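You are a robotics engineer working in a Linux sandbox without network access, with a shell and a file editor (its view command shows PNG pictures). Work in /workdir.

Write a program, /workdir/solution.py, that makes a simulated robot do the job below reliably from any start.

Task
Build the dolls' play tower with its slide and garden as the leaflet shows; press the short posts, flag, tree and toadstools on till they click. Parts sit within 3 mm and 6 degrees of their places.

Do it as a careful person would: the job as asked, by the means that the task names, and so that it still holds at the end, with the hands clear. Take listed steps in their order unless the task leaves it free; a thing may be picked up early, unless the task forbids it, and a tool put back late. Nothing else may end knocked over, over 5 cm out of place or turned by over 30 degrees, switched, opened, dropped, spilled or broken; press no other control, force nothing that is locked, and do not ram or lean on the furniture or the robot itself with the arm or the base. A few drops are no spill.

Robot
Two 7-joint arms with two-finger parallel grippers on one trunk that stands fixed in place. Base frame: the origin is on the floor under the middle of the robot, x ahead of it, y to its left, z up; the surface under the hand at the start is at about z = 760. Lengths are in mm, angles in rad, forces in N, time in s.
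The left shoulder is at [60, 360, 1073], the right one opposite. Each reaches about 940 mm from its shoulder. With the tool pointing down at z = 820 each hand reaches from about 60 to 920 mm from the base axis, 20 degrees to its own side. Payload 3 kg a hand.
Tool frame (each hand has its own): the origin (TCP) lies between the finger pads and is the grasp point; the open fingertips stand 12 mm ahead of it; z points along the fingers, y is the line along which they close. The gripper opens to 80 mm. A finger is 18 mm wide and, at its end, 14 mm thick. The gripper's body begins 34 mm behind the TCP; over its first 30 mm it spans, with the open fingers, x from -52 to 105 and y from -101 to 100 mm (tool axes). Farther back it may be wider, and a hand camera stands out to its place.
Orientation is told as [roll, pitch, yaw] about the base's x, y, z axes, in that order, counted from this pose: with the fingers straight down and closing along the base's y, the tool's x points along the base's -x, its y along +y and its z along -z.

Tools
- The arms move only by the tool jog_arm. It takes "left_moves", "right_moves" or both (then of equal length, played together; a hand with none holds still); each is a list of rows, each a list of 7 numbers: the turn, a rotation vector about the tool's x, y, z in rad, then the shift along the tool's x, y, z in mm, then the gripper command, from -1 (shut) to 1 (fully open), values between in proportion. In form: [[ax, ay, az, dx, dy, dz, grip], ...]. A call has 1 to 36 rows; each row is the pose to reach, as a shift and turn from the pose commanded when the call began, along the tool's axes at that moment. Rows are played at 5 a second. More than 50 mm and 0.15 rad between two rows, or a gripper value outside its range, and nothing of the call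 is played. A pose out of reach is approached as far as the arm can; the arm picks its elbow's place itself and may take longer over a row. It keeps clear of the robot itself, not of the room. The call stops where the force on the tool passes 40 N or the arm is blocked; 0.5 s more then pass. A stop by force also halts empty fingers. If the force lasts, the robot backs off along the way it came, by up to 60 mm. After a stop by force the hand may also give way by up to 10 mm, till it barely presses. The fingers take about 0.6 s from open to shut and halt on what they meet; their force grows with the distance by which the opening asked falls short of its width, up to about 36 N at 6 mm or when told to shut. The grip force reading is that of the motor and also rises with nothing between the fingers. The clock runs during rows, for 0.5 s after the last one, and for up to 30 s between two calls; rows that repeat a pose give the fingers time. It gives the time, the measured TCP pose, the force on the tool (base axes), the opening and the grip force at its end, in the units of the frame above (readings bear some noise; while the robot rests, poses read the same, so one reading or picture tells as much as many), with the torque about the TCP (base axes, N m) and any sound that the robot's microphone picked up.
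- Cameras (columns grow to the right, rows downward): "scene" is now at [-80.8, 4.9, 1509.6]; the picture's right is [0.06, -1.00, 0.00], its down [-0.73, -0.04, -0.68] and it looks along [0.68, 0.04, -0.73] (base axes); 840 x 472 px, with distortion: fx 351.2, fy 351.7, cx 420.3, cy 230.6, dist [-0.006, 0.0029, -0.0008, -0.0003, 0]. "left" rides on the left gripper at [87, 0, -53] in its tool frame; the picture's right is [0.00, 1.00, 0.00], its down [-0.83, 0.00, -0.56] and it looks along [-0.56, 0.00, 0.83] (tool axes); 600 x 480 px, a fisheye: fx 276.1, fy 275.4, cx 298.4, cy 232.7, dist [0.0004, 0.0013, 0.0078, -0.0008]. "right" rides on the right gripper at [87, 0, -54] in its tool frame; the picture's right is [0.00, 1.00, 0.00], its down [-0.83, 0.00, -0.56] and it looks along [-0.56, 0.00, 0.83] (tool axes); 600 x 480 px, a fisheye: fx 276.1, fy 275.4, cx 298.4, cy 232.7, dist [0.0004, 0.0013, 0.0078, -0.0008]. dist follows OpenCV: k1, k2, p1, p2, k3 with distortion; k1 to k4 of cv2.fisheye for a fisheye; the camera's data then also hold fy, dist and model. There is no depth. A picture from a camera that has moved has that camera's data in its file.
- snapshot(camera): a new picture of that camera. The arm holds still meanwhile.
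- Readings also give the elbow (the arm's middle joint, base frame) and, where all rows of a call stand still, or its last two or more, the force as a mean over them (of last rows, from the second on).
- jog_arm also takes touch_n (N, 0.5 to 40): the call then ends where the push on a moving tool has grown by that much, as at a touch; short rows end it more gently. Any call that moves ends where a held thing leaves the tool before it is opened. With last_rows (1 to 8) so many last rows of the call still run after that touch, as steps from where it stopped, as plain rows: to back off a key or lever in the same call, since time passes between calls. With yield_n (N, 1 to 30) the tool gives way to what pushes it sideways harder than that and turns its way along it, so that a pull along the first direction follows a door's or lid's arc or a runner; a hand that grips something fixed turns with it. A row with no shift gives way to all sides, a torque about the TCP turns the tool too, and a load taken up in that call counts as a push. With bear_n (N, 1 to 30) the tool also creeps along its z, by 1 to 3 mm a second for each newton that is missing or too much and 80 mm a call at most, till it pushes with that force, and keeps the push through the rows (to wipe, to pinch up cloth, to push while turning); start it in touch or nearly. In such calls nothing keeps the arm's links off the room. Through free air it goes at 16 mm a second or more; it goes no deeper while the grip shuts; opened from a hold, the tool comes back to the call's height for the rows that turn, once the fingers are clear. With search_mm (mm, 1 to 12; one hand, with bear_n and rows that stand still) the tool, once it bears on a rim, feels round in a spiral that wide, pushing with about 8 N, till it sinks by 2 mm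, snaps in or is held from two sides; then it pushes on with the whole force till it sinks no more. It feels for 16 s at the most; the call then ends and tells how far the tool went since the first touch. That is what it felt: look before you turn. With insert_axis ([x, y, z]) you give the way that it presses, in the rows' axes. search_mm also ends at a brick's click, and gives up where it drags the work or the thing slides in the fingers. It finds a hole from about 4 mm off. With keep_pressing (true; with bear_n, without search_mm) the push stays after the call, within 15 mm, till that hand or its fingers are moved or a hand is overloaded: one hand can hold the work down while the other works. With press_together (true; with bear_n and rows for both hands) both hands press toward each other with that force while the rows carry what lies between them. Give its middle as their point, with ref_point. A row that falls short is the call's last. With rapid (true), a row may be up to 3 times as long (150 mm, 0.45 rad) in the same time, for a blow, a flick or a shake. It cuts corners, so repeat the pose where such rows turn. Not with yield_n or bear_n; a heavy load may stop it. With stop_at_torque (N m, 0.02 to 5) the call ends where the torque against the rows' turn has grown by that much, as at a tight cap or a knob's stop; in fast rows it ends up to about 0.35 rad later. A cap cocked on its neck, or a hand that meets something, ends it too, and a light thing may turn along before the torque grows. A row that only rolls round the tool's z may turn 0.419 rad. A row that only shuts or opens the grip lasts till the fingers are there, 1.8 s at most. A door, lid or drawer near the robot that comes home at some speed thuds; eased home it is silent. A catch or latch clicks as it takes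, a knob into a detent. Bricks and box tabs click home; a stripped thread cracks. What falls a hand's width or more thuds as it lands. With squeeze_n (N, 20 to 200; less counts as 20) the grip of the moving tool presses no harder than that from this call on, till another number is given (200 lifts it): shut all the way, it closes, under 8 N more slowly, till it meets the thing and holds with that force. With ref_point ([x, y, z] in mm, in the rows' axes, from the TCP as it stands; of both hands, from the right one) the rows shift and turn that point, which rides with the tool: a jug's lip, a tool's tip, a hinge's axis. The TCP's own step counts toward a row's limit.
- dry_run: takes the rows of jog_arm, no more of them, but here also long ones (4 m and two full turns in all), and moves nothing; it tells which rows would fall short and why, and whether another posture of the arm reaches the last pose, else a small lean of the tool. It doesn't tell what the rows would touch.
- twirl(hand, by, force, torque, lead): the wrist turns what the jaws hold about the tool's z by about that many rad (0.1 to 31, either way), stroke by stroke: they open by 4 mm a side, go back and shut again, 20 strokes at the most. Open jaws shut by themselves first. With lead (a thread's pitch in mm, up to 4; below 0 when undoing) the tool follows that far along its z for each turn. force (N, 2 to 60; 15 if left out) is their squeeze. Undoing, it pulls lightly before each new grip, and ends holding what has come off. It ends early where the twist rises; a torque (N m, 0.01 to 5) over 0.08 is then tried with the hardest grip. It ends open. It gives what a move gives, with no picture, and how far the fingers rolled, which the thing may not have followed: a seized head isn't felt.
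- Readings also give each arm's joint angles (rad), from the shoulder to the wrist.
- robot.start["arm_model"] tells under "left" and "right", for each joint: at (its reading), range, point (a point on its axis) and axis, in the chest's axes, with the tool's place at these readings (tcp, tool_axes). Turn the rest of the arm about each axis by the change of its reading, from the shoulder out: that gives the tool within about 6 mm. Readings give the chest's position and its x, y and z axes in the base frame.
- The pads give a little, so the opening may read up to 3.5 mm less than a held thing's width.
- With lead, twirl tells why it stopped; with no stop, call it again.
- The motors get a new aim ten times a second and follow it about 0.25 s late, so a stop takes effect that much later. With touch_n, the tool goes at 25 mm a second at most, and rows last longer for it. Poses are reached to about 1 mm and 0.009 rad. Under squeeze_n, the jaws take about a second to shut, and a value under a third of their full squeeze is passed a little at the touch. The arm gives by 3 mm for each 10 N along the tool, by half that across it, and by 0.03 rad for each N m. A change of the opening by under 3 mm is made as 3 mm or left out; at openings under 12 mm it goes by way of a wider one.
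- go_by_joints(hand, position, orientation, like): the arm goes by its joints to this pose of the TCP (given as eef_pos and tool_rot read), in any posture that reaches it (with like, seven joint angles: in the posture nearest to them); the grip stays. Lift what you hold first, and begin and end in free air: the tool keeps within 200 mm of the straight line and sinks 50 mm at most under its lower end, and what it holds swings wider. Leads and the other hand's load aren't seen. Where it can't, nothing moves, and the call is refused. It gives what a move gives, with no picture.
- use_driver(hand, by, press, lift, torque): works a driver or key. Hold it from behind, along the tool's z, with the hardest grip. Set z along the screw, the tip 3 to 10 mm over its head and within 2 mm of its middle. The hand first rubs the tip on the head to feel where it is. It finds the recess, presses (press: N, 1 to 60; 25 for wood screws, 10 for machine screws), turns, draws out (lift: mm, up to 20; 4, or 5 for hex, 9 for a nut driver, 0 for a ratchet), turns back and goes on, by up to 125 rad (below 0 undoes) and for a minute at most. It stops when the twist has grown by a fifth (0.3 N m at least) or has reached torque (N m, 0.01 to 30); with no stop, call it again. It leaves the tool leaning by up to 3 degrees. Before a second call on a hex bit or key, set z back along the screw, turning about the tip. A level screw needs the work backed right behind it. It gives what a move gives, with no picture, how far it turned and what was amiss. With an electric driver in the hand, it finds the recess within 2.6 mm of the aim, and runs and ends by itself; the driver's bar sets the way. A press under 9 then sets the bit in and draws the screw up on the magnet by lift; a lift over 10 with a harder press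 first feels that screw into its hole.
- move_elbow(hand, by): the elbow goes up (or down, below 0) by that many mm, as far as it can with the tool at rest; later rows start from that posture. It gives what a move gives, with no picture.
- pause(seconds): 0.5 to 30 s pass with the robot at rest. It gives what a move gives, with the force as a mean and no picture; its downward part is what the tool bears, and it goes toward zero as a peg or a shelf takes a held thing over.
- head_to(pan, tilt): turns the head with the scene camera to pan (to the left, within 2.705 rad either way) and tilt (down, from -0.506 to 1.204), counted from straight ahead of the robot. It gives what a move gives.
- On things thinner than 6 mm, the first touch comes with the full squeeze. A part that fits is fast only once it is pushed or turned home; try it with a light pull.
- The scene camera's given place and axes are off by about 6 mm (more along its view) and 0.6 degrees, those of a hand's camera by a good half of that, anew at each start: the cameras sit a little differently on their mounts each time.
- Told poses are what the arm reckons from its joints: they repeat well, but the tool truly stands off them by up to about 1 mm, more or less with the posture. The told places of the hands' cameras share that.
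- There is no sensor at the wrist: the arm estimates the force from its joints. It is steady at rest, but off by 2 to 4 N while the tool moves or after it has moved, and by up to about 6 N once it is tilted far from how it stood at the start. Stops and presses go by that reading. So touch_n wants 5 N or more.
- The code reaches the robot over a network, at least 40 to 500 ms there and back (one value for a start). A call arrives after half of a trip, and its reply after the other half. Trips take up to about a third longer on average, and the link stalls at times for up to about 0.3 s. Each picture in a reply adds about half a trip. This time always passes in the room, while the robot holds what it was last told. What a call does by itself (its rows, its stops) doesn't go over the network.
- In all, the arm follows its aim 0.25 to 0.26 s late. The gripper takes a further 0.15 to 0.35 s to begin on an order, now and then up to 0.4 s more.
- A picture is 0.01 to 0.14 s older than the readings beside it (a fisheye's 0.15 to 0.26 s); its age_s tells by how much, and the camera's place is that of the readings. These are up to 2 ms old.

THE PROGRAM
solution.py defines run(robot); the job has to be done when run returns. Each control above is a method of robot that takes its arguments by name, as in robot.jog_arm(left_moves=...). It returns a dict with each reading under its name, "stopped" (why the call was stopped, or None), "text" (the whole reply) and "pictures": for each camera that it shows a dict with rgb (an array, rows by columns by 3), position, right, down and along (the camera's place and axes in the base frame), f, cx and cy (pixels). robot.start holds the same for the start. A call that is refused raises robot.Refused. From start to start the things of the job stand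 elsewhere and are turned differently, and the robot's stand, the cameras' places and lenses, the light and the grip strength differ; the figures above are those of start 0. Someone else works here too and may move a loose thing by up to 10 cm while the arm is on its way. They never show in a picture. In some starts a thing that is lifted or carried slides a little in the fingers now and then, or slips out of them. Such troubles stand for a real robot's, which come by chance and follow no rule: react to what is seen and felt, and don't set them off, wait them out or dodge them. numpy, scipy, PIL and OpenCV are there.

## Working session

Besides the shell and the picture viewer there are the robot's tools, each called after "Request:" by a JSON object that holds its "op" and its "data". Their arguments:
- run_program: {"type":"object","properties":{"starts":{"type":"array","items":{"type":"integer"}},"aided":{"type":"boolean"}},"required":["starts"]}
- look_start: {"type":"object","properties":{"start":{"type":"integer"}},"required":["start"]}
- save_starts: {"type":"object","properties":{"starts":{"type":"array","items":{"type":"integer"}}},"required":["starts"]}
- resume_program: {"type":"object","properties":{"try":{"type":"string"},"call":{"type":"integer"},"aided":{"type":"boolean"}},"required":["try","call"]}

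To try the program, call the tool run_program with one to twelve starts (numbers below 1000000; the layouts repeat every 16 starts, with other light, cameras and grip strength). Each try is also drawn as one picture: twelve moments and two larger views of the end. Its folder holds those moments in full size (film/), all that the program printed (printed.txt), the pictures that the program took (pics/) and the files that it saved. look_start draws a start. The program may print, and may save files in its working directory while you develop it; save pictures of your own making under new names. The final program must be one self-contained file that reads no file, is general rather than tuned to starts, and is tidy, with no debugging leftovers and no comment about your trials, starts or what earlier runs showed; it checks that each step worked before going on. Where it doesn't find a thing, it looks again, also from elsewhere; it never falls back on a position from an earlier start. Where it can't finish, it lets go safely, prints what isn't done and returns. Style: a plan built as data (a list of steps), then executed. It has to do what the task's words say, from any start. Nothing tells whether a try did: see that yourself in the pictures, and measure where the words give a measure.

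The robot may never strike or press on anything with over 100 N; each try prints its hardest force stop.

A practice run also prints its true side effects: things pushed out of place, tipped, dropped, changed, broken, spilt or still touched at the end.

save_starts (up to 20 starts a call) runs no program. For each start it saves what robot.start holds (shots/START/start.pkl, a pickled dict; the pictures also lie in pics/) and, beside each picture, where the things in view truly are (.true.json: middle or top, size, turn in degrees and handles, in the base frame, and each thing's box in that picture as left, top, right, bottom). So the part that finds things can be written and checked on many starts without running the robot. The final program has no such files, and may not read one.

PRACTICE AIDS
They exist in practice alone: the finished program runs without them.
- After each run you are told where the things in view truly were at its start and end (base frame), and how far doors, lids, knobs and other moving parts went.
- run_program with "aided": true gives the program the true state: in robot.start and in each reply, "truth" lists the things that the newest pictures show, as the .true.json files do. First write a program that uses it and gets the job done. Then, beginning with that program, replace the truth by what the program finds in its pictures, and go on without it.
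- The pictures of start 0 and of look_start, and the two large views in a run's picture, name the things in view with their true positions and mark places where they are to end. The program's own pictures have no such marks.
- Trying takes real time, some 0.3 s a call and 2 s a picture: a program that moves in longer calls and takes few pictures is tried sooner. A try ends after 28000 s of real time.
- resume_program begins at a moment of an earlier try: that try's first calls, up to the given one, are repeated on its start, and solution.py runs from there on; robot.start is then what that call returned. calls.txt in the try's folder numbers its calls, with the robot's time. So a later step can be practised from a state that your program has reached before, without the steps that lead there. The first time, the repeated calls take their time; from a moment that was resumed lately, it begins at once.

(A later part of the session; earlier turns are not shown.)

```bash
cd /workdir; cat src/g_survey.py src/i_builder.py
```

```text
# ---------------------------------------------------------------------------
# Moving about and looking
# ---------------------------------------------------------------------------

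# Views round a place: the spin and tilt of the hand (degrees) and the camera's distance.
CALIBRATION_VIEWS = [(0, 0, 260), (75, 25, 215), (0, -18, 290), (-85, 5, 250), (-170, 32, 200), (-170, 0, 250)]
SEARCH_VIEWS = [(75, 0, 210), (0, 5, 210), (-85, 0, 210), (-170, 10, 210)]
# Where the hands look out from, ahead and to their own side: at first, and if that was not enough.
LOOKOUTS, MORE_LOOKOUTS = [(540, 330), (620, 110)], [(760, 330), (420, 200)]
# Where a hand looks at a tray from: ahead of its middle, to the hand's own side and above the table.
TRAY_VIEWS = [(-100, -30, 220), (-30, 110, 290), (120, 90, 290), (90, -40, 220)]
# With more parts missing than this, the survey is made afresh.
FEW_PARTS = 3
# The pictures tell the table's height no better than this; within it, the told height holds.
HEIGHT_DOUBT = 3.5
# How far the tool may truly stand from its told pose.
POSTURE_SLACK = (0.6, 0.6, 0.6, 0.0015, 0.0015, 0.0015)


class Surveyor:
    """Moves the hands freely and keeps the table's state up to date."""

    def __init__(self, robot):
        self.arms = [Arm(robot, "left"), Arm(robot, "right")]
        self.table = Table()
        self.hold = None

    def upright(self, arm, x, y, height):
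        """The pose with the fingers down at a height above the table, as nearly as the arm reaches."""
        return arm.drawn_in(arm.posed(np.array([x, y, self.table.height + height]), -UP, 0.0))

    def cross(self, arm, goal):
        hold = self.hold
        arm.raise_elbow()
        if hold and hold.arm is arm:
            arm.move(Planner(self.table, hold.part).route(arm, goal, hold.width, hold.load), 30)
        else:
            arm.move(Planner(self.table).route(arm, goal, arm.opening), 38)
        arm.raise_elbow()

    def travel(self, arm, goal):
        """Takes a hand, with what it holds, to a pose in free air, and first unwinds the arm high up if it needs that."""
        if arm.wound:
            neutral = self.upright(arm, NEUTRAL_HAND[0], arm.side * NEUTRAL_HAND[1], 380)
            with suppress(Trouble):
                self.cross(arm, neutral)
            with suppress(Trouble):
                if arm.pose[2, 3] > neutral[2, 3] - 80:
                    arm.unwind(neutral)
        self.cross(arm, goal)

    def look(self, arm):
        view = arm.look()
        if self.hold:
            self.hold.part.pose = self.hold.pose
        return view

    def glance(self, arm, pose):
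        """A view from a pose, or from as near to it as the hand gets."""
        planner = Planner(self.table)
        for _ in range(12):
            if min(planner.room(arm, pose, FULL_OPENING)) > 20 + 40 * bool(self.hold):
                break
            pose = arm.drawn_in(shift(z=20) @ pose)
        with suppress(Trouble):
            self.travel(arm, pose)
        return self.look(arm)

    def look_round(self, arm, place, outlooks):
        self.call_up(arm)
        return [self.glance(arm, arm.outlook(place, away, spin * DEG, tilt * DEG)) for spin, tilt, away in outlooks]

    def park(self, arm):
        rest = self.upright(arm, PARKED_HAND[0], arm.side * PARKED_HAND[1], 340)
        if distance(arm.pose, rest) > 20:
            self.travel(arm, rest)

    def call_up(self, arm):
        """Gets the other hand out of the way."""
        for other in self.arms:
            if other is not arm:
                self.park(other)

    def nearest_arm(self, place):
        return self.hold.arm if self.hold else min(self.arms, key=lambda arm: np.linalg.norm(arm.shoulder - place))

    def look_out(self, lookouts):
        views = []
        for x, y in lookouts:
            for arm in sorted(self.arms, key=lambda arm: -abs(arm.pose[1, 3])):
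                if abs(y) < 250:
                    self.call_up(arm)
                views.append(self.glance(arm, self.upright(arm, x, arm.side * y, 330)))
        return views

    def find_base(self, find, views):
        """Lets a function find the plate or the trays in the views, adding more views if it does not."""
        if not find(views):
            views += self.look_out(MORE_LOOKOUTS)
            find(views)

    def calibrate(self, arm, views):
        """Finds how the camera really sits on the hand, from the finger pads and the plate in these views."""
        table = self.table
        for leeway, reaches in ((3.0, (20, 12, 6, 3)), (0.02, (4, 3, 2))):
            plate, mount = table.level(table.plate.pose), arm.mount
            sights = table.sights(views, PLATE, plate)
            pads = [(view, pad, "dark", []) for view in views for pad in OPEN_PADS]

            def poses_at(values):
                camera, moved = arm.camera @ mount @ nudge(values[:6]), varied(PLATE, plate, values[6:12])
                slack = dict(zip(views, values[12:].reshape(-1, 6)))
                seen = {view: inverse(view.tool @ nudge(slack[view]) @ camera) @ moved for view in views}
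                return [seen[sight[0]] for sight in sights] + [inverse(camera)] * len(pads)

            sigmas = (3, 3, 4, 0.007, 0.007, 0.007) + (8, 8, leeway, 0.001, 0.001, 0.05) + POSTURE_SLACK * len(views)
            result = fit(sights + pads, poses_at, sigmas, reaches)
            if result.share < 0.65:
                raise Trouble("the views of the plate do not agree")
            arm.mount = mount @ nudge(result.values[:6])
            table.plate.pose = varied(PLATE, plate, result.values[6:12])
            if abs(result.values[8]) > HEIGHT_DOUBT:
                table.height = table.plate.pose[2, 3]
        trace(arm.name, arm.mount[:3, 3], rotation_vector(arm.mount) / DEG, round(result.share, 2), table.plate.pose[:3, 3])

    def view_tray(self, tray):
        (x, y, _), arm = tray.middle, self.nearest_arm(tray.middle)
        self.call_up(arm)
        views = [self.glance(arm, self.upright(arm, x + ahead, y + arm.side * outward, height))
                 for ahead, outward, height in TRAY_VIEWS]
        self.table.measure_tray(views, tray)
        return views

    def take_stock(self, tray_views):
        """Adds the parts of the kit that show best on the trays, clear of the rims."""
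        table = self.table
        for kind, _ in KIT:
            found = [(result.score, pose) for tray, views in tray_views.items()
                     for pose, result in table.search(views, kind, tray.covers) if tray.outside(pose[:3, 3]) < -10]
            for _, pose in sorted(found, key=lambda option: -option[0]):
                if table.missing(kind) and not table.overlaps(kind, pose):
                    table.parts.append(Thing(kind, pose))

    def survey(self):
        """Finds the plate, the trays, the parts and what stands round them."""
        table, views = self.table, self.look_out(LOOKOUTS)
        self.find_base(table.find_plate, views)
        if not table.plate:
            raise Trouble("the plate is not to be seen")
        for arm in self.arms:
            views += self.look_round(arm, table.plate.middle, CALIBRATION_VIEWS)
            self.calibrate(arm, views[-len(CALIBRATION_VIEWS):])
        self.find_base(table.find_trays, views)
        tray_views = {tray: self.view_tray(tray) for tray in sorted(table.trays, key=lambda tray: tray.middle[1])}
        self.take_stock(tray_views)
        views = sum(tray_views.values(), views)
        table.map_clutter(views)
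        table.map_bare_spots(views)
        table.holders = [(part.kind, part.pose) for part in table.parts if part.kind.holder]

    def prepare(self):
        """Surveys the table, afresh if the views do not agree or much is missing. The rest counts as lost."""
        for attempts_left in (2, 1, 0):
            self.table = table = Table()
            try:
                self.survey()
                if sum(table.missing(kind) for kind, _ in KIT) <= FEW_PARTS:
                    break
            except Trouble as trouble:
                if not attempts_left:
                    raise
                print(f"survey: {trouble}")
        for kind, _ in KIT:
            table.parts += [Thing(kind, shift(*table.plate.middle[:2], 0), lost=True) for _ in range(table.missing(kind))]

    def search_at(self, place):
        views = self.look_round(self.nearest_arm(place), place, SEARCH_VIEWS)
        for view in views:
            view.narrow_white = True
        for tray in self.table.trays:
            if tray.outside(place) < 40:
                self.table.measure_tray(views, tray)
        return views

    def seek(self, thing, place, tried):
        """Looks for a lost thing round a place, and more closely where there is a sign of it. Gives the views if it is found."""
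        table = self.table
        views = self.search_at(place)
        pose, result = table.fitted(views, thing.kind, thing.pose, without=thing)
        if result.sure and table.accept(thing, pose, result):
            trace("still there", thing.kind.name)
            return views
        if thing is table.plate:
            return any(table.accept(thing, *found) for found in table.search(views, PLATE)) and views
        if not thing.kind.pale:
            for pose, result in table.search(views, thing.kind, around(place, 200), without=thing):
                if result.sure and result.share > 0.75 and table.accept(thing, pose, result):
                    trace("upright", thing.kind.name, pose[:3, 3], round(result.share, 2))
                    return views
        for spot in table.clues(views, thing, place):
            if all(np.linalg.norm(spot - other) > 15 for other in tried):
                tried.append(spot)
                close = views if np.linalg.norm((spot - place)[:2]) < 45 else self.search_at(spot)
                if table.locate(close, thing, spot):
                    return close
        return None

    def find(self, thing):
        """Looks for a lost thing round its last place, then wherever the hands go, and last for a faint sign where it was."""
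        table, tried = self.table, []
        sides = [table.plate.middle + offset for offset in ([-220, 170, 0], [-220, -170, 0], [130, 0, 0])]
        places = [base.middle for base in table.trays + [table.plate]] + sides
        places.sort(key=lambda place: np.linalg.norm(place - thing.middle))
        ways_to_rest = [(PARKED_HAND[0] + 40, arm.side * (PARKED_HAND[1] - 70), 0) for arm in self.arms]
        thing.searches += 1
        for x, y, _ in [thing.middle] + places + ways_to_rest:
            views = self.seek(thing, np.array([x, y, table.height + 20]), tried)
            if views:
                with suppress(Changed):
                    table.review(views[1], self.others(thing))
                return
        views = self.search_at(np.array([*thing.middle[:2], table.height + 20]))
        pose, result = table.fitted(views, thing.kind, thing.pose, without=thing)
        trace("faint", thing.kind.name, round(result.share, 2), round(result.filled, 2), round(result.matched))
        if result.faint:
            table.accept(thing, pose, result)

    def others(self, *without):
        """The things on the table, but for these and what is held."""
        return [thing for thing in self.table.things if thing not in without and not (self.hold and thing is self.hold.part)]


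# ---------------------------------------------------------------------------
# Carrying out the plan
# ---------------------------------------------------------------------------

DETOUR_COST = 3.5
ATTEMPTS = 16
REPAIRS = 2
OVERVIEWS = [(0, -10, 260), (75, 0, 260), (-85, 0, 260), (-170, 5, 260)]


class Stuck(Exception):
    """The job cannot go on."""


class Builder(Handler):
    """Chooses the moves for each step and sees them through."""

    def loose(self, kind=None):
        return [part for part in self.table.parts if not (part.step or part.lost) and kind in (None, part.kind)]

    def in_the_way(self, step):
        return [part for part in self.others() if part in self.loose() and self.table.blocks(part, step)]

    def next_step(self, kind):
        return next(step for step in self.open_steps() if step.kind is kind)

    def open_steps(self):
        return [step for step in PLAN if not any(part.step is step for part in self.table.parts)]

    def set_aside(self, part, bound, away_from=None):
        """The best move that stands a part where it can be taken to its seat later, or None."""
        table, best, steps, step = self.table, None, self.open_steps(), self.next_step(part.kind)
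        now, later = Planner(table, part), Planner(table, part, ahead=steps[:steps.index(step)])
        for cost, stand, depth in table.stands(part):
            if distance(stand, part.pose) < 15 or (away_from is not None and distance(stand, away_from) < 140):
                continue
            move = now.transfer(self.arms, part, stand, depth, bound - cost)
            onward = move and later.transfer(self.arms, Thing(part.kind, stand), table.seat(step), step.travel,
                                             bound - cost - move.cost)
            if onward:
                best = move
                best.cost = bound = cost + move.cost + onward.cost
        return best

    def forward(self, part, step, bound):
        """The best move that brings a part to its seat, or else to a stand on the way there, or None."""
        move = Planner(self.table, part).transfer(self.arms, part, self.table.seat(step), step.travel, bound)
        if move:
            move.step, bound = step, move.cost
        return bound > DETOUR_COST and self.set_aside(part, bound - DETOUR_COST) or move

    def make_way(self, part, step, bound):
        """The best move that sets aside another part which is in the way of this one, alone or with a second, or None."""
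        best, seat = None, self.table.seat(step)
        near = [other for other in self.loose()
                if other is not part and min(distance(other.pose, part.pose), distance(other.pose, seat)) < 140]
        aside = cache(lambda other: self.set_aside(other, bound, part.pose))
        for extra, size in ((0, 1), (3 * DETOUR_COST, 2)):
            for group in combinations(near, size):
                freed = Planner(self.table, part, *group).transfer(self.arms, part, seat, step.travel, bound - extra)
                if freed and all(map(aside, group)):
                    moves = sorted(map(aside, group), key=lambda move: move.cost)
                    cost = extra + freed.cost + sum(move.cost for move in moves)
                    if cost < bound:
                        best, bound = replace(moves[0], cost=cost), cost
        return best

    def lay_out(self, part, step):
        """The move that lays a part in the open, righted as far as may be and so that it can be taken on, or None."""
        planner = Planner(self.table, part)
        moves = list(islice(planner.lay_outs(self.arms, part), 8))
        for move in moves:
            if self.forward(Thing(part.kind, self.table.settled(part.kind, move.put.part)), step, AWKWARD_COST):
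                return move
        if moves:
            return moves[0]
        take = planner.grab(self.arms, part)
        if take:
            return Move(part, take, None, take.cost, 0.0)
        gaps = {other: part.kind.solid.gap(apply(inverse(part.pose) @ other.pose, other.kind.solid.surface)).min()
                for other in self.loose() if other is not part}
        neighbours = sorted((other for other in gaps if gaps[other] < 60), key=gaps.get)
        return next(filter(None, (self.set_aside(other, WORST_COST, part.pose) for other in neighbours)), None)

    def next_move(self, step):
        """The move that does the step, or one that leads up to it."""
        best, bound, parts = None, WORST_COST, self.in_the_way(step)
        for part in parts:
            if len(parts) > 1 or part.kind is not step.kind:
                move = self.set_aside(part, AWKWARD_COST, self.table.seat(step)) or self.lay_out(part, self.next_step(part.kind))
                if move:
                    return move
        parts = [part for part in parts if part.kind is step.kind] or self.loose(step.kind)
        for plan, extra in ((self.forward, 0), (self.make_way, DETOUR_COST)):
            for part in parts:
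                move = bound > extra and plan(part, step, bound - extra)
                if move:
                    best, bound = move, move.cost + (0 if move.step else DETOUR_COST)
        for part in parts:
            if bound > AWKWARD_COST and (not best or lean(part.pose) > 0.1 and not part.laid_out):
                best = self.lay_out(part, step) or best
        if not best:
            for part in parts:
                part.lost = True
            raise Trouble("no hand can bring the part to its place")
        return best

    def onward_move(self, step):
        """The move that brings the held part to its seat or else aside, in the grip that it has now, or None."""
        table, hold = self.table, self.hold
        part, best, bound = hold.part, None, WORST_COST
        goals = [(DETOUR_COST + 6 + cost, stand, depth, None) for cost, stand, depth in table.stands(part) if hold.setbacks < HOPELESS]
        if part.kind is step.kind and hold.setbacks < HOPELESS - 1 and not self.in_the_way(step):
            goals.insert(0, (0.0, table.seat(step), step.travel, step))
        planner, grip = Planner(table, part), replace(hold.grip, tool=inverse(hold.inside))
        for cost, goal, travel, its_step in goals:
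            put = planner.reach(hold.arm, grip, part.kind, goal, travel + LIFT, bound - cost)
            if put:
                bound = cost + put.cost
                best = Move(part, None, put, bound, travel, its_step)
        return best

    def find_lost(self, kind):
        """Looks once for each thing that has gone missing, and again for those that are needed now."""
        for thing in sorted(self.table.things, key=lambda thing: (thing.kind is not PLATE, thing.kind is not kind)):
            needed = thing.kind is PLATE or (thing.kind is kind and not self.loose(kind))
            while thing.lost and (thing.kind is PLATE or not self.hold) and thing.searches < (2 if needed else 1):
                self.find(thing)
        if self.table.plate.lost or not (self.hold or self.loose(kind)):
            raise Stuck(f"the {PLATE.name if self.table.plate.lost else kind.name} is not to be found")

    def advance(self, step):
        """Does the next thing that the step needs."""
        self.find_lost(step.kind)
        seated = [part for part in self.loose(step.kind) if self.table.sits(part, step)]
        if self.hold:
            move = self.onward_move(step)
            trace("=>", move and move.step and move.step.name, move and round(move.cost, 1))
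            self.place(move) if move else self.lay_down()
        elif not seated:
            move = self.next_move(step)
            trace("==", move.part.kind.name, move.step and move.step.name, move.take.arm.name, round(math.acos(-move.take.tool[2, 2]) / DEG), move.put and round(math.acos(-move.put.tool[2, 2]) / DEG), move.put and move.take.grip.pinch.point, round(move.cost, 1))
            self.pick(move.part, move.take) if move.put else self.snatch(move.part, move.take)
            self.lift()
            self.place(move) if move.put else self.lay_down()
        else:
            part = seated[0]
            for _ in range(2):
                if step.clicks and not part.clicked:
                    self.press_home(part, step)
            part.step, part.pose = step, aligned(part.kind, self.table.seat(step), part.pose)
        self.aim = None

    def carry_out(self, step):
        for _ in range(ATTEMPTS):
            if step not in self.open_steps():
                return
            try:
                self.advance(step)
            except Trouble as trouble:
                print(f"{step.name}: {trouble}")
                trace("TROUBLE", trouble)
                with suppress(Trouble):
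                    self.recover(trouble)
        if step in self.open_steps():
            raise Stuck(f"{step.name} did not work")

    def inspect(self):
        """Looks at the tower from all round and opens again the steps whose parts show out of place."""
        table = self.table
        middle = table.plate.middle + 70 * UP
        arm = self.nearest_arm(middle)
        views = self.look_round(arm, middle, OVERVIEWS)
        built = [part for part in table.parts if part.step]
        covered = [SANDPIT] + [part.step.host for part in built]
        with suppress(Changed):
            for part, sits in self.verdicts(views, [(part, part.step) for part in built if part.kind not in covered]).items():
                if not sits:
                    with suppress(Trouble):
                        self.check_seat(part, part.step, arm, views)

    def build(self):
        """Carries out the plan, going back to any step that an inspection opens again and that is still within reach."""
        for count, step in enumerate(PLAN, 1):
            self.carry_out(step)
            for _ in range(REPAIRS * step.inspected):
                self.inspect()
                undone = [step for step in self.open_steps()
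                          if step in PLAN[:count] and not (step.kind is RAILING and self.table.roofed)]
                if not undone:
                    break
                for again in undone:
                    self.carry_out(again)

    def finish(self):
        """Lets go of what is held and takes the hands clear."""
        with suppress(Trouble):
            if self.hold:
                self.lay_down()
        for arm in sorted(self.arms, key=lambda arm: -abs(arm.pose[1, 3])):
            with suppress(Trouble):
                self.park(arm)


def run(robot):
    builder = Builder(robot)
    try:
        builder.prepare()
        builder.build()
    except (Trouble, Stuck) as trouble:
        print(f"Stopped: {trouble}")
    builder.finish()
    undone = [step.name for step in builder.open_steps()]
    built = [part for part in builder.table.parts if part.step]
    undone += [f"{part.step.name} (no click)" for part in built if part.step.clicks and not part.clicked]
    undone += [f"{part.step.name} (sits turned)" for part in built if part.askew]
    print(f"Not done: {', '.join(undone)}" if undone else "The play tower is built.")
```

```bash
cd /workdir; cat src/e_table.py; cat dev/t146.py; cat dev/x146.py; cat dev/rec.py
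```

```text
# ---------------------------------------------------------------------------
# What lies on the table, as far as the pictures have shown it
# ---------------------------------------------------------------------------

# How far a thing may be expected from its pose: shifts along x, y, z and turns about them.
LYING = (6, 6, 1.0, 0.003, 0.003, 0.12)
SEATED = (1, 1, 4, 0.02, 0.02, 0.05)
ANYHOW = (6, 6, 6, 0.15, 0.15, 0.15)
# Paper and light on the table can pass for a pale part, but only with a lower score than this.
PALE_SCORE = 290


@dataclass(eq=False)
class Thing:
    kind: Kind
    pose: np.ndarray
    doubt: float = 6.0        # how far off the pose may be
    step: Step = None         # the step that built it in
    clicked: bool = False
    askew: bool = False       # whether it has clicked in pointing another way than it should
    lost: bool = False
    laid_out: bool = False    # whether a hand has laid it where it is
    searches: int = 0
    missed_from: list = field(default_factory=list)   # the camera's places from which it did not show as expected

    def miss(self, view):
        """Takes it for lost, unless a view from the same place has raised that alarm before. Tells whether it does."""
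        eye = view.pose[:3, 3]
        self.lost = all(np.linalg.norm(eye - other) > 30 for other in self.missed_from)
        self.missed_from.append(eye)
        return self.lost

    @property
    def middle(self):
        return apply(self.pose, self.kind.solid.middle)

    def outside(self, points):
        """How far the points lie beside the thing's outline on the table; below 0 within it."""
        return (np.abs(apply(inverse(self.pose), points)[..., :2]) - self.kind.solid.high[:2]).max(-1)

    def covers(self, points):
        return self.outside(points) < 0


def varied(kind, pose, values):
    """The pose, shifted and turned about the kind's middle along the axes in which it is given."""
    middle = apply(pose, kind.solid.middle)
    return shift(*middle) @ nudge(values) @ shift(*-middle) @ pose


def offset_between(kind, pose, other):
    """The distance and the angle between two poses of a kind, leaving out the turns that do not change it."""
    gap = float(np.linalg.norm(apply(pose, kind.solid.middle) - apply(other, kind.solid.middle)))
    if not kind.folds:
        return gap, lean(inverse(pose) @ other)
    return gap, min(angle_between(pose @ alike, other) for alike in kind.turns)


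def aligned(kind, pose, like):
    """Of the poses in which the kind looks the same as at pose, the one that is turned most nearly as like is."""
    if kind.folds:
        return min((pose @ alike for alike in kind.turns), key=lambda option: angle_between(option, like))
    between = inverse(pose) @ like
    return pose @ turn(z=math.atan2(between[1, 0] - between[0, 1], between[0, 0] + between[1, 1]))


def rivals(kind, scored, most):
    """The best of the (score, pose) guesses that are turned unlike each other."""
    scored, chosen = sorted(scored, key=lambda guess: -guess[0]), []
    for score, pose in scored:
        if len(chosen) == most or chosen and score < 0.6 * scored[0][0]:
            break
        if all(offset_between(kind, pose, rival)[1] > 0.45 for rival in chosen):
            chosen.append(pose)
    return chosen


class Table:
    def __init__(self):
        self.height = 760.0
        self.plate = None
        self.trays, self.parts = [], []
        self.clutter = np.zeros((0, 3), np.float32)
        self.bare_spots, self.holders = [], []

    @property
    def things(self):
        return self.parts + [self.plate] * (self.plate is not None)

    @property
    def roofed(self):
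        """Whether the roof is on, which shades the railings and keeps the hands from them."""
        return any(part.step and part.kind is ROOF for part in self.parts)

    def missing(self, kind):
        return dict(KIT)[kind] - sum(part.kind is kind for part in self.parts)

    def level(self, pose):
        """The pose that lies flat on the table where the given one does."""
        return shift(*pose[:2, 3], self.height) @ turn(z=heading(pose))

    def floor(self, points):
        """The height of the table, tray or plate under the points."""
        heights = np.full(points.shape[:-1], self.height)
        for tray in self.trays:
            heights[tray.covers(points)] = self.height + TRAY_FLOOR
        if self.plate:
            heights[self.plate.covers(points)] = self.height + PLATE_TOP
        return heights

    def settled(self, kind, pose):
        """The pose in which a kind comes to rest when it is let go at this one."""
        middle = apply(pose, kind.solid.middle)
        return shift(*middle[:2], self.floor(middle[None])[0]) @ kind.toppled(pose)

    def beyond_work(self, points):
        """How far the points lie beside or behind the trays and the plate, where other people's things stand."""
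        bases = self.trays + [self.plate] * (self.plate is not None)
        if not bases:
            return np.full(points.shape[:-1], 200.0)
        gaps = np.min([base.outside(points) for base in bases], axis=0)
        front = min(apply(base.pose, base.kind.solid.corners)[:, 0].min() for base in bases)
        return np.minimum(gaps, points[..., 0] - front)

    def map_clutter(self, views):
        """Keeps the points near the work that stand on the table and through which no view shows a bare surface."""
        grid = level_grid(8.0)[:, :, None] + np.outer(self.height + np.arange(16, 270, 8.0), UP)
        beyond = self.beyond_work(grid[:, :, 0])
        nearby = (beyond > 8) & (beyond < 140)
        points = grid[nearby]
        hidden, bare = np.zeros(points.shape[:2]), np.zeros(points.shape[:2], bool)
        for view in views:
            pixels = view.pixels(apply(inverse(view.pose), points))
            shown = sample(view.open_part, pixels) > 0.9
            clear = sample(cv2.blur(view.likely("bare"), (7, 7)), pixels) > 0.85
            bare |= shown & clear
            hidden += shown & ~clear
        filled = np.zeros(grid.shape[:3], bool)
        filled[nearby] = ~bare & (hidden >= 3)
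        lumps = ndimage.label(ndimage.binary_dilation(filled), np.ones((3, 3, 3)))[0]
        self.clutter = grid[filled & np.isin(lumps, lumps[:, :, :3])].astype(np.float32)

    def map_bare_spots(self, views):
        """Keeps places in front of the work where the table is bare all round."""
        grid = level_grid(8.0) + UP * self.height
        votes, voters = 0, 0.5
        for view in views:
            pixels = view.pixels(apply(inverse(view.pose), grid))
            shown = sample(view.open_part, pixels) > 0.9
            votes, voters = votes + shown * sample(view.likely("white"), pixels), voters + shown
        bare = ndimage.binary_erosion(votes / voters > 0.6, np.ones((17, 17)), border_value=1)
        spots = grid[::7, ::7][bare[::7, ::7]]
        self.bare_spots = spots[(self.beyond_work(spots) < 0) & (np.abs(spots[:, 1]) < 330)]

    def obstacles(self, without=(), ahead=()):
        """Points all over the things that the hand and its load must keep clear of, once the steps ahead are done."""
        clouds = [apply(thing.pose, thing.kind.solid.surface) for thing in self.parts if thing not in without]
        clouds += [apply(self.seat(step), step.kind.solid.surface) for step in ahead]
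        if self.plate:
            clouds.append(apply(self.plate.pose, PLATE.solid.surface[PLATE.solid.surface[:, 2] > PLATE_TOP + 1]))
        clouds += [apply(tray.pose, TRAY_RIM.surface) for tray in self.trays]
        clouds += [apply(pose, kind.holder.surface) for kind, pose in self.holders]
        return np.vstack(clouds + [[0, 0, 0]]).astype(np.float32)

    def blockers(self, view, kind, pose, without=None):
        """The hand and the things that may hide a part of the kind at this pose, in the camera's frame."""
        to_camera = inverse(view.pose)
        target = apply(to_camera @ pose, kind.solid.middle)
        found = [(view.hand, to_camera @ view.tool)] + [(kind.screen, to_camera @ pose)] * (kind.screen is not None)
        for thing in self.parts:
            middle, radius = apply(to_camera, thing.middle), thing.kind.solid.radius
            along = np.clip(middle @ unit(target), 0, np.linalg.norm(target))
            if thing is not without and np.linalg.norm(middle - along * unit(target)) < radius + kind.solid.radius:
                found.append((thing.kind.solid, to_camera @ thing.pose))
        return found

    def sights(self, views, kind, pose, without=None):
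        """What there is to fit of a kind at about this pose; the posts that are fast in the plate count as a part of it."""
        looks = [(shape, colour, without) for shape, colour in kind.looks]
        if kind is PLATE:
            looks.append((PLATE_HOLES, "dark", None))
            looks += [(part.step.shape, part.kind.colour, part) for part in self.parts if part.step and part.kind is SHORT_POST]
        return [(view, shape, colour, self.blockers(view, kind, pose, itself)) for view in views for shape, colour, itself in looks]

    def fitted(self, views, kind, pose, sigmas=LYING, reaches=(6, 3, 2), without=None):
        """The pose near the given one that the views show, and how well they do."""
        sights = self.sights(views, kind, pose, without)
        to_cameras = [inverse(sight[0].pose) for sight in sights]

        def poses_at(values):
            moved = varied(kind, pose, values)
            return [to_camera @ moved for to_camera in to_cameras]

        result = fit(sights, poses_at, sigmas, reaches)
        return varied(kind, pose, result.values), result

    def overlaps(self, kind, pose, without=None, leeway=0.03):
        """Whether a kind at this pose would be in the same place as a known thing."""
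        points = apply(pose, kind.solid.surface[::5])
        middle = apply(pose, kind.solid.middle)
        for thing in self.trays if kind is TRAY else self.parts:
            apart = np.linalg.norm(thing.middle - middle)
            if thing is without or thing.lost or apart > thing.kind.solid.radius + kind.solid.radius:
                continue
            within = (thing.kind.solid.gap(apply(inverse(thing.pose), points)) < -1).mean()
            if apart < 10 or within > (0.03 if thing.kind.colour == kind.colour else leeway):
                return True
        return False

    def search(self, views, kind, allowed=None, rest=None, without=None):
        """Yields the poses at which the views show the kind at rest, best guess first; allowed picks the places to try."""
        if kind in (TRAY, PLATE):
            found, reaches = flat_guesses(views, kind, self.height), (16, 10, 5, 3, 2)
        else:
            found, reaches = guesses(views, kind, shift(z=kind.raised) if rest is None else rest, self.floor, allowed), (8, 5, 3, 2)
        found.sort(key=lambda guess: -guess[0])
        for _ in range(10):
            if not found or found[0][0] < 0.15:
                return
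            place = apply(found[0][1], kind.solid.middle)
            here = [np.linalg.norm(apply(pose, kind.solid.middle) - place) < 0.6 * kind.solid.radius for _, pose in found]
            fits = [self.fitted(views, kind, pose, reaches=reaches, without=without)
                    for pose in rivals(kind, list(compress(found, here)), 4)]
            found = [guess for guess, near in zip(found, here) if not near]
            pose, result = max(fits, key=lambda pair: pair[1].score)
            shows = result.faint and result.filled > 0.62 if kind in (TRAY, PLATE) else result.good and result.filled > 0.7
            if shows and result.matched > 25 and not self.overlaps(kind, pose, without):
                yield pose, result

    def find_plate(self, views):
        self.plate = next((Thing(PLATE, pose) for pose, _ in self.search(views, PLATE)), None)
        return self.plate is not None

    def find_trays(self, views):
        self.trays = []
        for pose, _ in islice(self.search(views, TRAY), TRAY_COUNT):
            self.trays.append(Thing(TRAY, pose))
        return len(self.trays) == TRAY_COUNT

    def free_depths(self, view, thing):
        """How far off a lost thing would show in each direction of a view: up to other parts, but not before like ones."""
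        depths = np.full(view.coarse_rays.shape[:2], 2000, np.float32)
        for part in self.parts:
            if not part.lost:
                reached = view.depths(part.kind.solid, part.pose)
                depths = np.minimum(depths, np.where(np.isfinite(reached) & (part.kind.colour == thing.kind.colour), 0, reached))
        return view.enlarged(cv2.erode(depths, np.ones((2, 2))))

    def clues(self, views, thing, place):
        """Lists the spots round a place where the views show the colour of a lost part, the likeliest first."""
        radius = thing.kind.looks[0][0].radius
        step = float(np.clip(radius / 8, 4, 8))
        cells = level_grid(step)
        allowed = around(place, 240)(cells) & (self.beyond_work(cells) < 110)
        if not allowed.any():
            return []
        cells, allowed = (array[np.ix_(allowed.any(1), allowed.any(0))] for array in (cells, allowed))
        grid = cells[:, :, None] + np.outer(self.height + np.arange(4, 240, step), UP)
        points, votes, voters = grid[allowed], 0, 0
        for view in views:
            local = apply(inverse(view.pose), points)
            pixels = view.pixels(local)
            shown = sample(view.open_part, pixels) * (np.linalg.norm(local, axis=-1) < sample(self.free_depths(view, thing), pixels))
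            votes, voters = votes + shown * sample(cv2.dilate(view.likely(thing.kind.colour), None), pixels), voters + shown
        filled = np.zeros(grid.shape[:3], np.float32)
        filled[allowed] = (votes > 1.5) * (votes > 0.7 * voters) * votes * (points[..., 2] > self.floor(points) + 1)
        density = ndimage.gaussian_filter(filled, radius / 3 / step) - ndimage.gaussian_filter(filled, radius / step)
        density /= 1 + np.linalg.norm((grid - thing.middle)[..., :2], axis=-1) / 300
        spots, evidence, weights = [], grid[filled > 0], filled[filled > 0]
        while len(spots) < 3 and density.max() > 0.01:
            spot = grid[np.unravel_index(density.argmax(), density.shape)]
            density[np.linalg.norm(grid - spot, axis=-1) < radius + 15] = 0
            for _ in range(3):
                spot = np.average(evidence, axis=0, weights=weights * (np.linalg.norm(evidence - spot, axis=1) < 1.2 * radius) + 1e-9)
            if all(np.linalg.norm(spot - other) > 15 for other in spots):
                spots.append(spot)
        return spots

    def locate(self, views, thing, spot):
        """Seeks a lost part at a spot, however it may be turned. Tells whether it was found.

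        A weak sign of a pale part counts only once a whole search has found no strong one.
        """
        kind, found, masked = thing.kind, [], [copy(view) for view in views]
        for view in masked:
            view.open_part = view.open_part * (self.free_depths(view, thing) > np.linalg.norm(spot - view.pose[:3, 3]))
        for pose in rivals(kind, guesses_at(masked, kind, spot), 10):
            for reaches in ((12, 8, 5), (5, 3, 2)):
                pose, result = self.fitted(views, kind, pose, ANYHOW, reaches, thing)
            found.append((result.score, pose, result))
            rest, middle = kind.toppled(pose), apply(pose, kind.solid.middle)
            floor, base = self.floor(middle[None])[0], middle[2] - apply(rest, kind.solid.middle)[2]
            pose, result = self.fitted(views, kind, shift(*middle[:2], floor if base < floor + 4 else base) @ rest, without=thing)
            found.append((result.score * (1.3 if lean(pose) < 0.05 else 1.2), pose, result))
        trace("locate", kind.name, spot.round(), *[f"| {s:.0f} {p[:3, 3].round()} {lean(p) / DEG:.0f} {r.share:.2f} {r.filled:.2f}" for s, p, r in sorted(found, key=lambda o: -o[0])[:3]])
        score, pose, result = max(found, key=lambda option: option[0])
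        weak = kind.pale and score < PALE_SCORE
        return result.good and (not weak or thing.searches > 1) and self.accept(thing, pose, result)

    def supported(self, thing, pose):
        """Whether the thing at this pose would rest on something."""
        points = apply(pose, thing.kind.solid.surface)
        return (points[:, 2].min() > self.height - 4 and ((points[:, 2] - self.floor(points)).min() < 10
                or cKDTree(self.obstacles([thing])).query(points)[0].min() < 6))

    def accept(self, thing, pose, result):
        """Takes the pose for a lost thing if enough of it shows and it could lie so. Tells whether that is the case."""
        crowded = thing is not self.plate and self.overlaps(thing.kind, pose, thing, 0.2 if result.sure else 0.03)
        if result.matched < 60 or crowded or not self.supported(thing, pose):
            return False
        self.update(thing, pose, 3.0)
        return True

    def update(self, thing, pose, doubt):
        thing.doubt, thing.lost, thing.searches = doubt, False, 0
        if thing.kind.two_faced and pose[2, 2] < 0:
            pose = pose @ shift(z=thing.kind.solid.high[2]) @ turn(x=math.pi)
        if thing is self.plate:
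            self.move_plate(pose)
        else:
            thing.pose = aligned(thing.kind, pose, thing.pose)

    def follow(self, view, thing):
        """Brings a thing's pose up to date from a view. Tells whether it is not where it was."""
        kind, sight = thing.kind, view.pose[:3, 3] - thing.middle
        doubt = 2 + sight @ sight / (60 * max(sight[2], 1))
        if doubt > 14:
            return False
        pose, result = self.fitted([view], kind, thing.pose, reaches=(10, 5, 3, 2), without=thing)
        if result.sought < (250 if thing is self.plate else 50):
            return False
        if not result.sure and result.filled < 0.75:
            rest = shift(*-thing.pose[:2, 3], -self.floor(thing.middle[None])[0]) @ thing.pose
            for other, better in islice(self.search([view], kind, around(thing.middle, 130), rest, thing), 1):
                if better.sure and better.share > result.share + 0.15 and thing.miss(view):
                    trace("elsewhere", kind.name, (other - thing.pose)[:3, 3], round(result.share, 2), round(result.filled, 2), round(better.share, 2))
                    if result.filled < 0.45 and not kind.pale:
                        self.update(thing, other, doubt)
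                        thing.lost = True
                    return True
        if not result.good:
            trace("unsure", kind.name, round(result.share, 2), round(result.filled, 2), round(result.sought), round(doubt))
            return result.filled < 0.45 and result.sought > 80 and doubt < 10 and thing.miss(view)
        gap, angle = offset_between(kind, thing.pose, pose)
        moved = gap > doubt + thing.doubt or (angle > 0.2 and result.sure)
        if moved:
            trace("moved", kind.name, (pose - thing.pose)[:3, 3], round(angle, 2), round(result.share, 2), round(doubt))
        if moved or doubt < 1.2 * thing.doubt:
            self.update(thing, pose, doubt)
        return moved

    def review(self, view, things):
        """Follows those of the things that are loose, and raises Changed if one of them has been moved."""
        moved = [thing.kind.name for thing in things if not (thing.step or thing.lost) and self.follow(view, thing)]
        if moved:
            raise Changed(f"not where it was: {', '.join(moved)}")

    def seat(self, step):
        return self.plate.pose @ step.seat

    def sits(self, part, step):
        """Whether the part is in the step's seat. One that has clicked there is taken to be home."""
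        seat = self.seat(step)
        x, y, z = part.middle - apply(seat, part.kind.solid.middle)
        gap, angle = offset_between(part.kind, part.pose, seat)
        near = gap < 12 if part.clicked else math.hypot(x, y) < 3.5 and -6 < z < 2.5 and angle < 0.1
        return part.kind is step.kind and not part.lost and near

    def perched(self, views, part, seat, pose):
        """The measured pose of a part, unless it is a railing under one end of which too much of the deck shows."""
        gaps = []
        for view in views if part.kind is RAILING and not self.roofed else []:
            facing = unit(apply(inverse(seat), view.pose[:3, 3]))[1]
            points = apply(inverse(view.pose) @ seat, RAILING_ENDS * [1, np.sign(facing), 1])
            upper, pixels = points[RAILING_ENDS[..., 2] > 9], view.pixels(points)
            clear = unhidden(unit(upper), np.linalg.norm(upper, axis=1), self.blockers(view, RAILING, seat, part))
            if abs(facing) > 0.25 and clear.all() and view.shows(pixels).all():
                gaps.append(sample(view.likely(DECK.colour), pixels).mean(1) * np.ptp(RAILING_ENDS[..., 2]))
        trace("gaps", *gaps) if gaps else None  # dev
        gaps = np.mean(gaps or [(0, 0)], axis=0)
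        return seat @ RAILING_PERCHES[gaps.argmax()] if np.ptp(gaps) > 3 or gaps.max() > 6.5 else pose

    def blocks(self, part, step):
        """Whether a part lies where the step's part has to come down."""
        points = apply(inverse(self.seat(step)) @ part.pose, part.kind.solid.surface)
        return any(step.kind.solid.gap(points - UP * height).min() < 2 for height in (0, step.travel, 2 * step.travel))

    def depth(self, part):
        """How deep the part stands in one of its seats."""
        offsets = [(step, (part.pose - self.seat(step))[:3, 3]) for step in PLAN if step.kind is part.kind]
        return max([step.travel - z for step, (x, y, z) in offsets if math.hypot(x, y) < 6 and z > -6] + [0.0])

    def free_spots(self, part):
        """Lists (cost, place) on the bare table where the part could be put, best first."""
        others = np.array([other.middle[:2] for other in self.parts if other is not part])
        found = [((max(170 - np.linalg.norm(others - spot[:2], axis=1).min(), 0) / 30) ** 2
                  + (np.linalg.norm(spot - self.plate.middle) / 300) ** 2, spot) for spot in self.bare_spots]
        return sorted(found, key=lambda pair: pair[0])

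    def stands(self, part):
        """Lists (cost, pose, depth) where the part could be set aside upright, on the table or in a holder."""
        kind = part.kind
        if kind.stands:
            yaws = np.arange(0, 2 * math.pi / kind.folds, math.pi / 2) if kind.folds else [0]
            return [(cost, shift(*spot) @ turn(z=yaw), 0.0) for cost, spot in self.free_spots(part) for yaw in yaws][:20]
        return [(4.0, pose, HOLDER_DEPTH) for held, pose in self.holders
                if held is kind and all(other is part or distance(other.pose, pose) > 20 for other in self.parts)]

    def measure_tray(self, views, tray):
        """Brings a tray's pose up to date, with its holders."""
        pose, result = self.fitted(views, TRAY, self.level(tray.pose), reaches=(16, 8, 5, 3))
        trace("tray", result.values.round(2), round(result.share, 2), round(result.matched))
        if result.share > 0.3:
            moved = self.level(pose) @ inverse(tray.pose)
            self.holders = [(kind, moved @ at if tray.covers(at[:3, 3]) else at) for kind, at in self.holders]
            tray.pose = self.level(pose)

    def move_plate(self, pose):
        """Takes a new pose of the plate, with what is built on it."""
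        pose = self.level(pose)
        for part in self.parts:
            if part.step:
                part.pose = pose @ inverse(self.plate.pose) @ part.pose
        self.plate.pose = pose


def around(place, radius):
    return lambda points: np.linalg.norm(points[..., :2] - place[:2], axis=-1) < radius


from t174 import *
import frompics,core
folder='071_start146'
q=core.trace; core.trace=lambda *a:None
b,views,r=surveyed(folder,146); t=b.table; core.trace=q
t.plate.pose=shift(554,106,t.height)@turn(z=161*DEG)
for st in PLAN[:7]:
    p=next(p for p in t.parts if p.kind is st.kind and not p.step); p.step=st; p.pose=t.seat(st); p.clicked=st.clicks; p.lost=False
vs=[view(b,f'/workdir/runs/{folder}/pics/{n}_left.png') for n in (311,313,315,317)]
s=next(p for p in t.parts if p.kind is SLIDE); s.lost=True; s.pose=shift(330,60,760)
for spot in t.clues(vs,s,np.array([310,50,780.])):
    if t.locate(vs,s,spot): break
print(s.lost,s.pose,s.middle)
print('bare spots x',sorted(set(t.bare_spots[:,0])))
del b.travel,b.look
for a in b.arms: a.robot=None
os.makedirs('/tmp/s146',exist_ok=True); save_state(b,'/tmp/s146/state_272.pkl')
t0=time.time(); m=b.next_move(PLAN[7]); print(time.time()-t0,m.take.arm.name,m.cost,m.take.tool,m.put.tool,m.step)
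a=m.take.arm
for T in (m.take.tool,m.put.tool): print(apply(T,-UP*WRIST_BACK),a.wrist(T),a.stretch(T),a.spin(T)/DEG,a.gap_to_other(T))
_expect=Arm.expect; _n=[0]
def _e(self,goal):
    try: _expect(self,goal)
    except Trouble:
        _n[0]+=1
        rep=self.reply
        trace('TEXT',rep['text']); trace('goal',goal[:3,3],'pose',self.pose[:3,3],'back',apply(self.pose,-UP*WRIST_BACK),'elbow',self.elbow,rep[self.name+'_joint angles'])
        if _n[0]==2:
            for d in ((0,0,-30),(0,0,15),(0,0,60),(30,0,0),(80,0,30),(-30,0,0),(0,-40,0),(0,40,0)):
                r=self.robot.dry_run(**{self.name+'_moves':self._rows([shift(*d)@self.pose])}); trace('DRY',d,r['text'][:700])
        if _n[0]>=3: raise _Stop()
        raise
Arm.expect=_e
# dev only: records replies for replay, saves the state at each step for resuming
import pickle as _pk, traceback as _tb, time as _tm, os as _os, json as _js
np.set_printoptions(precision=2,suppress=True,linewidth=200)
_R=[None]
_LOG=open('trace.txt','w')
def trace(*a): print(f'[{_R[0].base+len(_R[0].log)}]' if _R[0] else '',*a,file=_LOG,flush=True)
class _Rec:
    def __init__(s,r): s._r=r; s.start=r.start; s.Refused=r.Refused; s.log=[]; s.base=0
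    def __getattr__(s,name):
        f=getattr(s._r,name)
        def call(**kw):
            if s.base+len(s.log)>=_CFG.get('maxcalls',1e9): raise _Stop()
            try: rep=f(**kw)
            except s.Refused as e:
                s.log.append((name,kw,('refused',str(e)))); trace('REFUSED',name,e); raise
            d=dict(rep)
            if d.get('pictures'): d['pictures']={c:{**p,'rgb':cv2.imencode('.jpg',np.asarray(p['rgb']),[1,98,cv2.IMWRITE_JPEG_SAMPLING_FACTOR,cv2.IMWRITE_JPEG_SAMPLING_FACTOR_444])[1]} for c,p in d['pictures'].items()}
            s.log.append((name,kw,d)); return rep
        return call
_KINDS={k.name:k for k in [k for k,_ in KIT]+[TRAY,PLATE]}
class _P(_pk.Pickler):
    def persistent_id(s,o):
        if isinstance(o,Kind): return ('kind',o.name)
        if isinstance(o,Step) and any(o is x for x in PLAN): return ('step',o.name)
        if isinstance(o,_Rec): return ('robot',0)
        if isinstance(o,type) and globals().get(o.__name__) is o and o.__module__==Kind.__module__: return ('cls',o.__name__)
class _U(_pk.Unpickler):
    def persistent_load(s,p):
        return {'kind':lambda n:_KINDS[n],'step':lambda n:[x for x in PLAN if x.name==n][0],'robot':lambda n:_R[0],'cls':lambda n:globals()[n]}[p[0]](p[1])
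_run=run; _carry=Builder.carry_out
_CFG=_js.load(open('/workdir/dev/cfg.json'))
class _Stop(BaseException): pass
def _saving(self,step,*a):
    n=_R[0].base+len(_R[0].log)
    if step.name==_CFG.get('until'): raise _Stop()
    with open(f'state_{n}.pkl','wb') as f: _P(f).dump(self.__dict__)
    trace('state',step.name); return _carry(self,step,*a)
Builder.carry_out=_saving
def run(robot):
    r=_R[0]=_Rec(robot); t=_tm.time()
    try:
        if robot.start.get('clock',1)>0.5 and _CFG.get('state'):
            r.base=int(_CFG['state'].split('state_')[1].split('.')[0])
            def init(self,robot):
                self.__dict__.update(_U(open(_CFG['state'],'rb')).load())
                for a in self.arms:
                    a.robot=robot
                    if a.name+'_eef_pos' in robot.start: a._read(robot.start)
            Builder.__init__=init; Builder.prepare=lambda self:_CFG.get("inspect") and self.inspect()
            def skipping(self,step,*a):
                if not any(p.step is step for p in self.table.parts): return _saving(self,step,*a)
            Builder.carry_out=skipping
            if _CFG.get('skip_inspect'): Builder.inspect=lambda self:None
        _run(r)
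    except _Stop: pass
    except Exception as e: trace(_tb.format_exc()); print(repr(e))
    finally:
        _pk.dump((robot.start,r.log),open('rec.pkl','wb')); print('calls',len(r.log),'real s',round(_tm.time()-t),'cpu s',round(_tm.process_time()))
```

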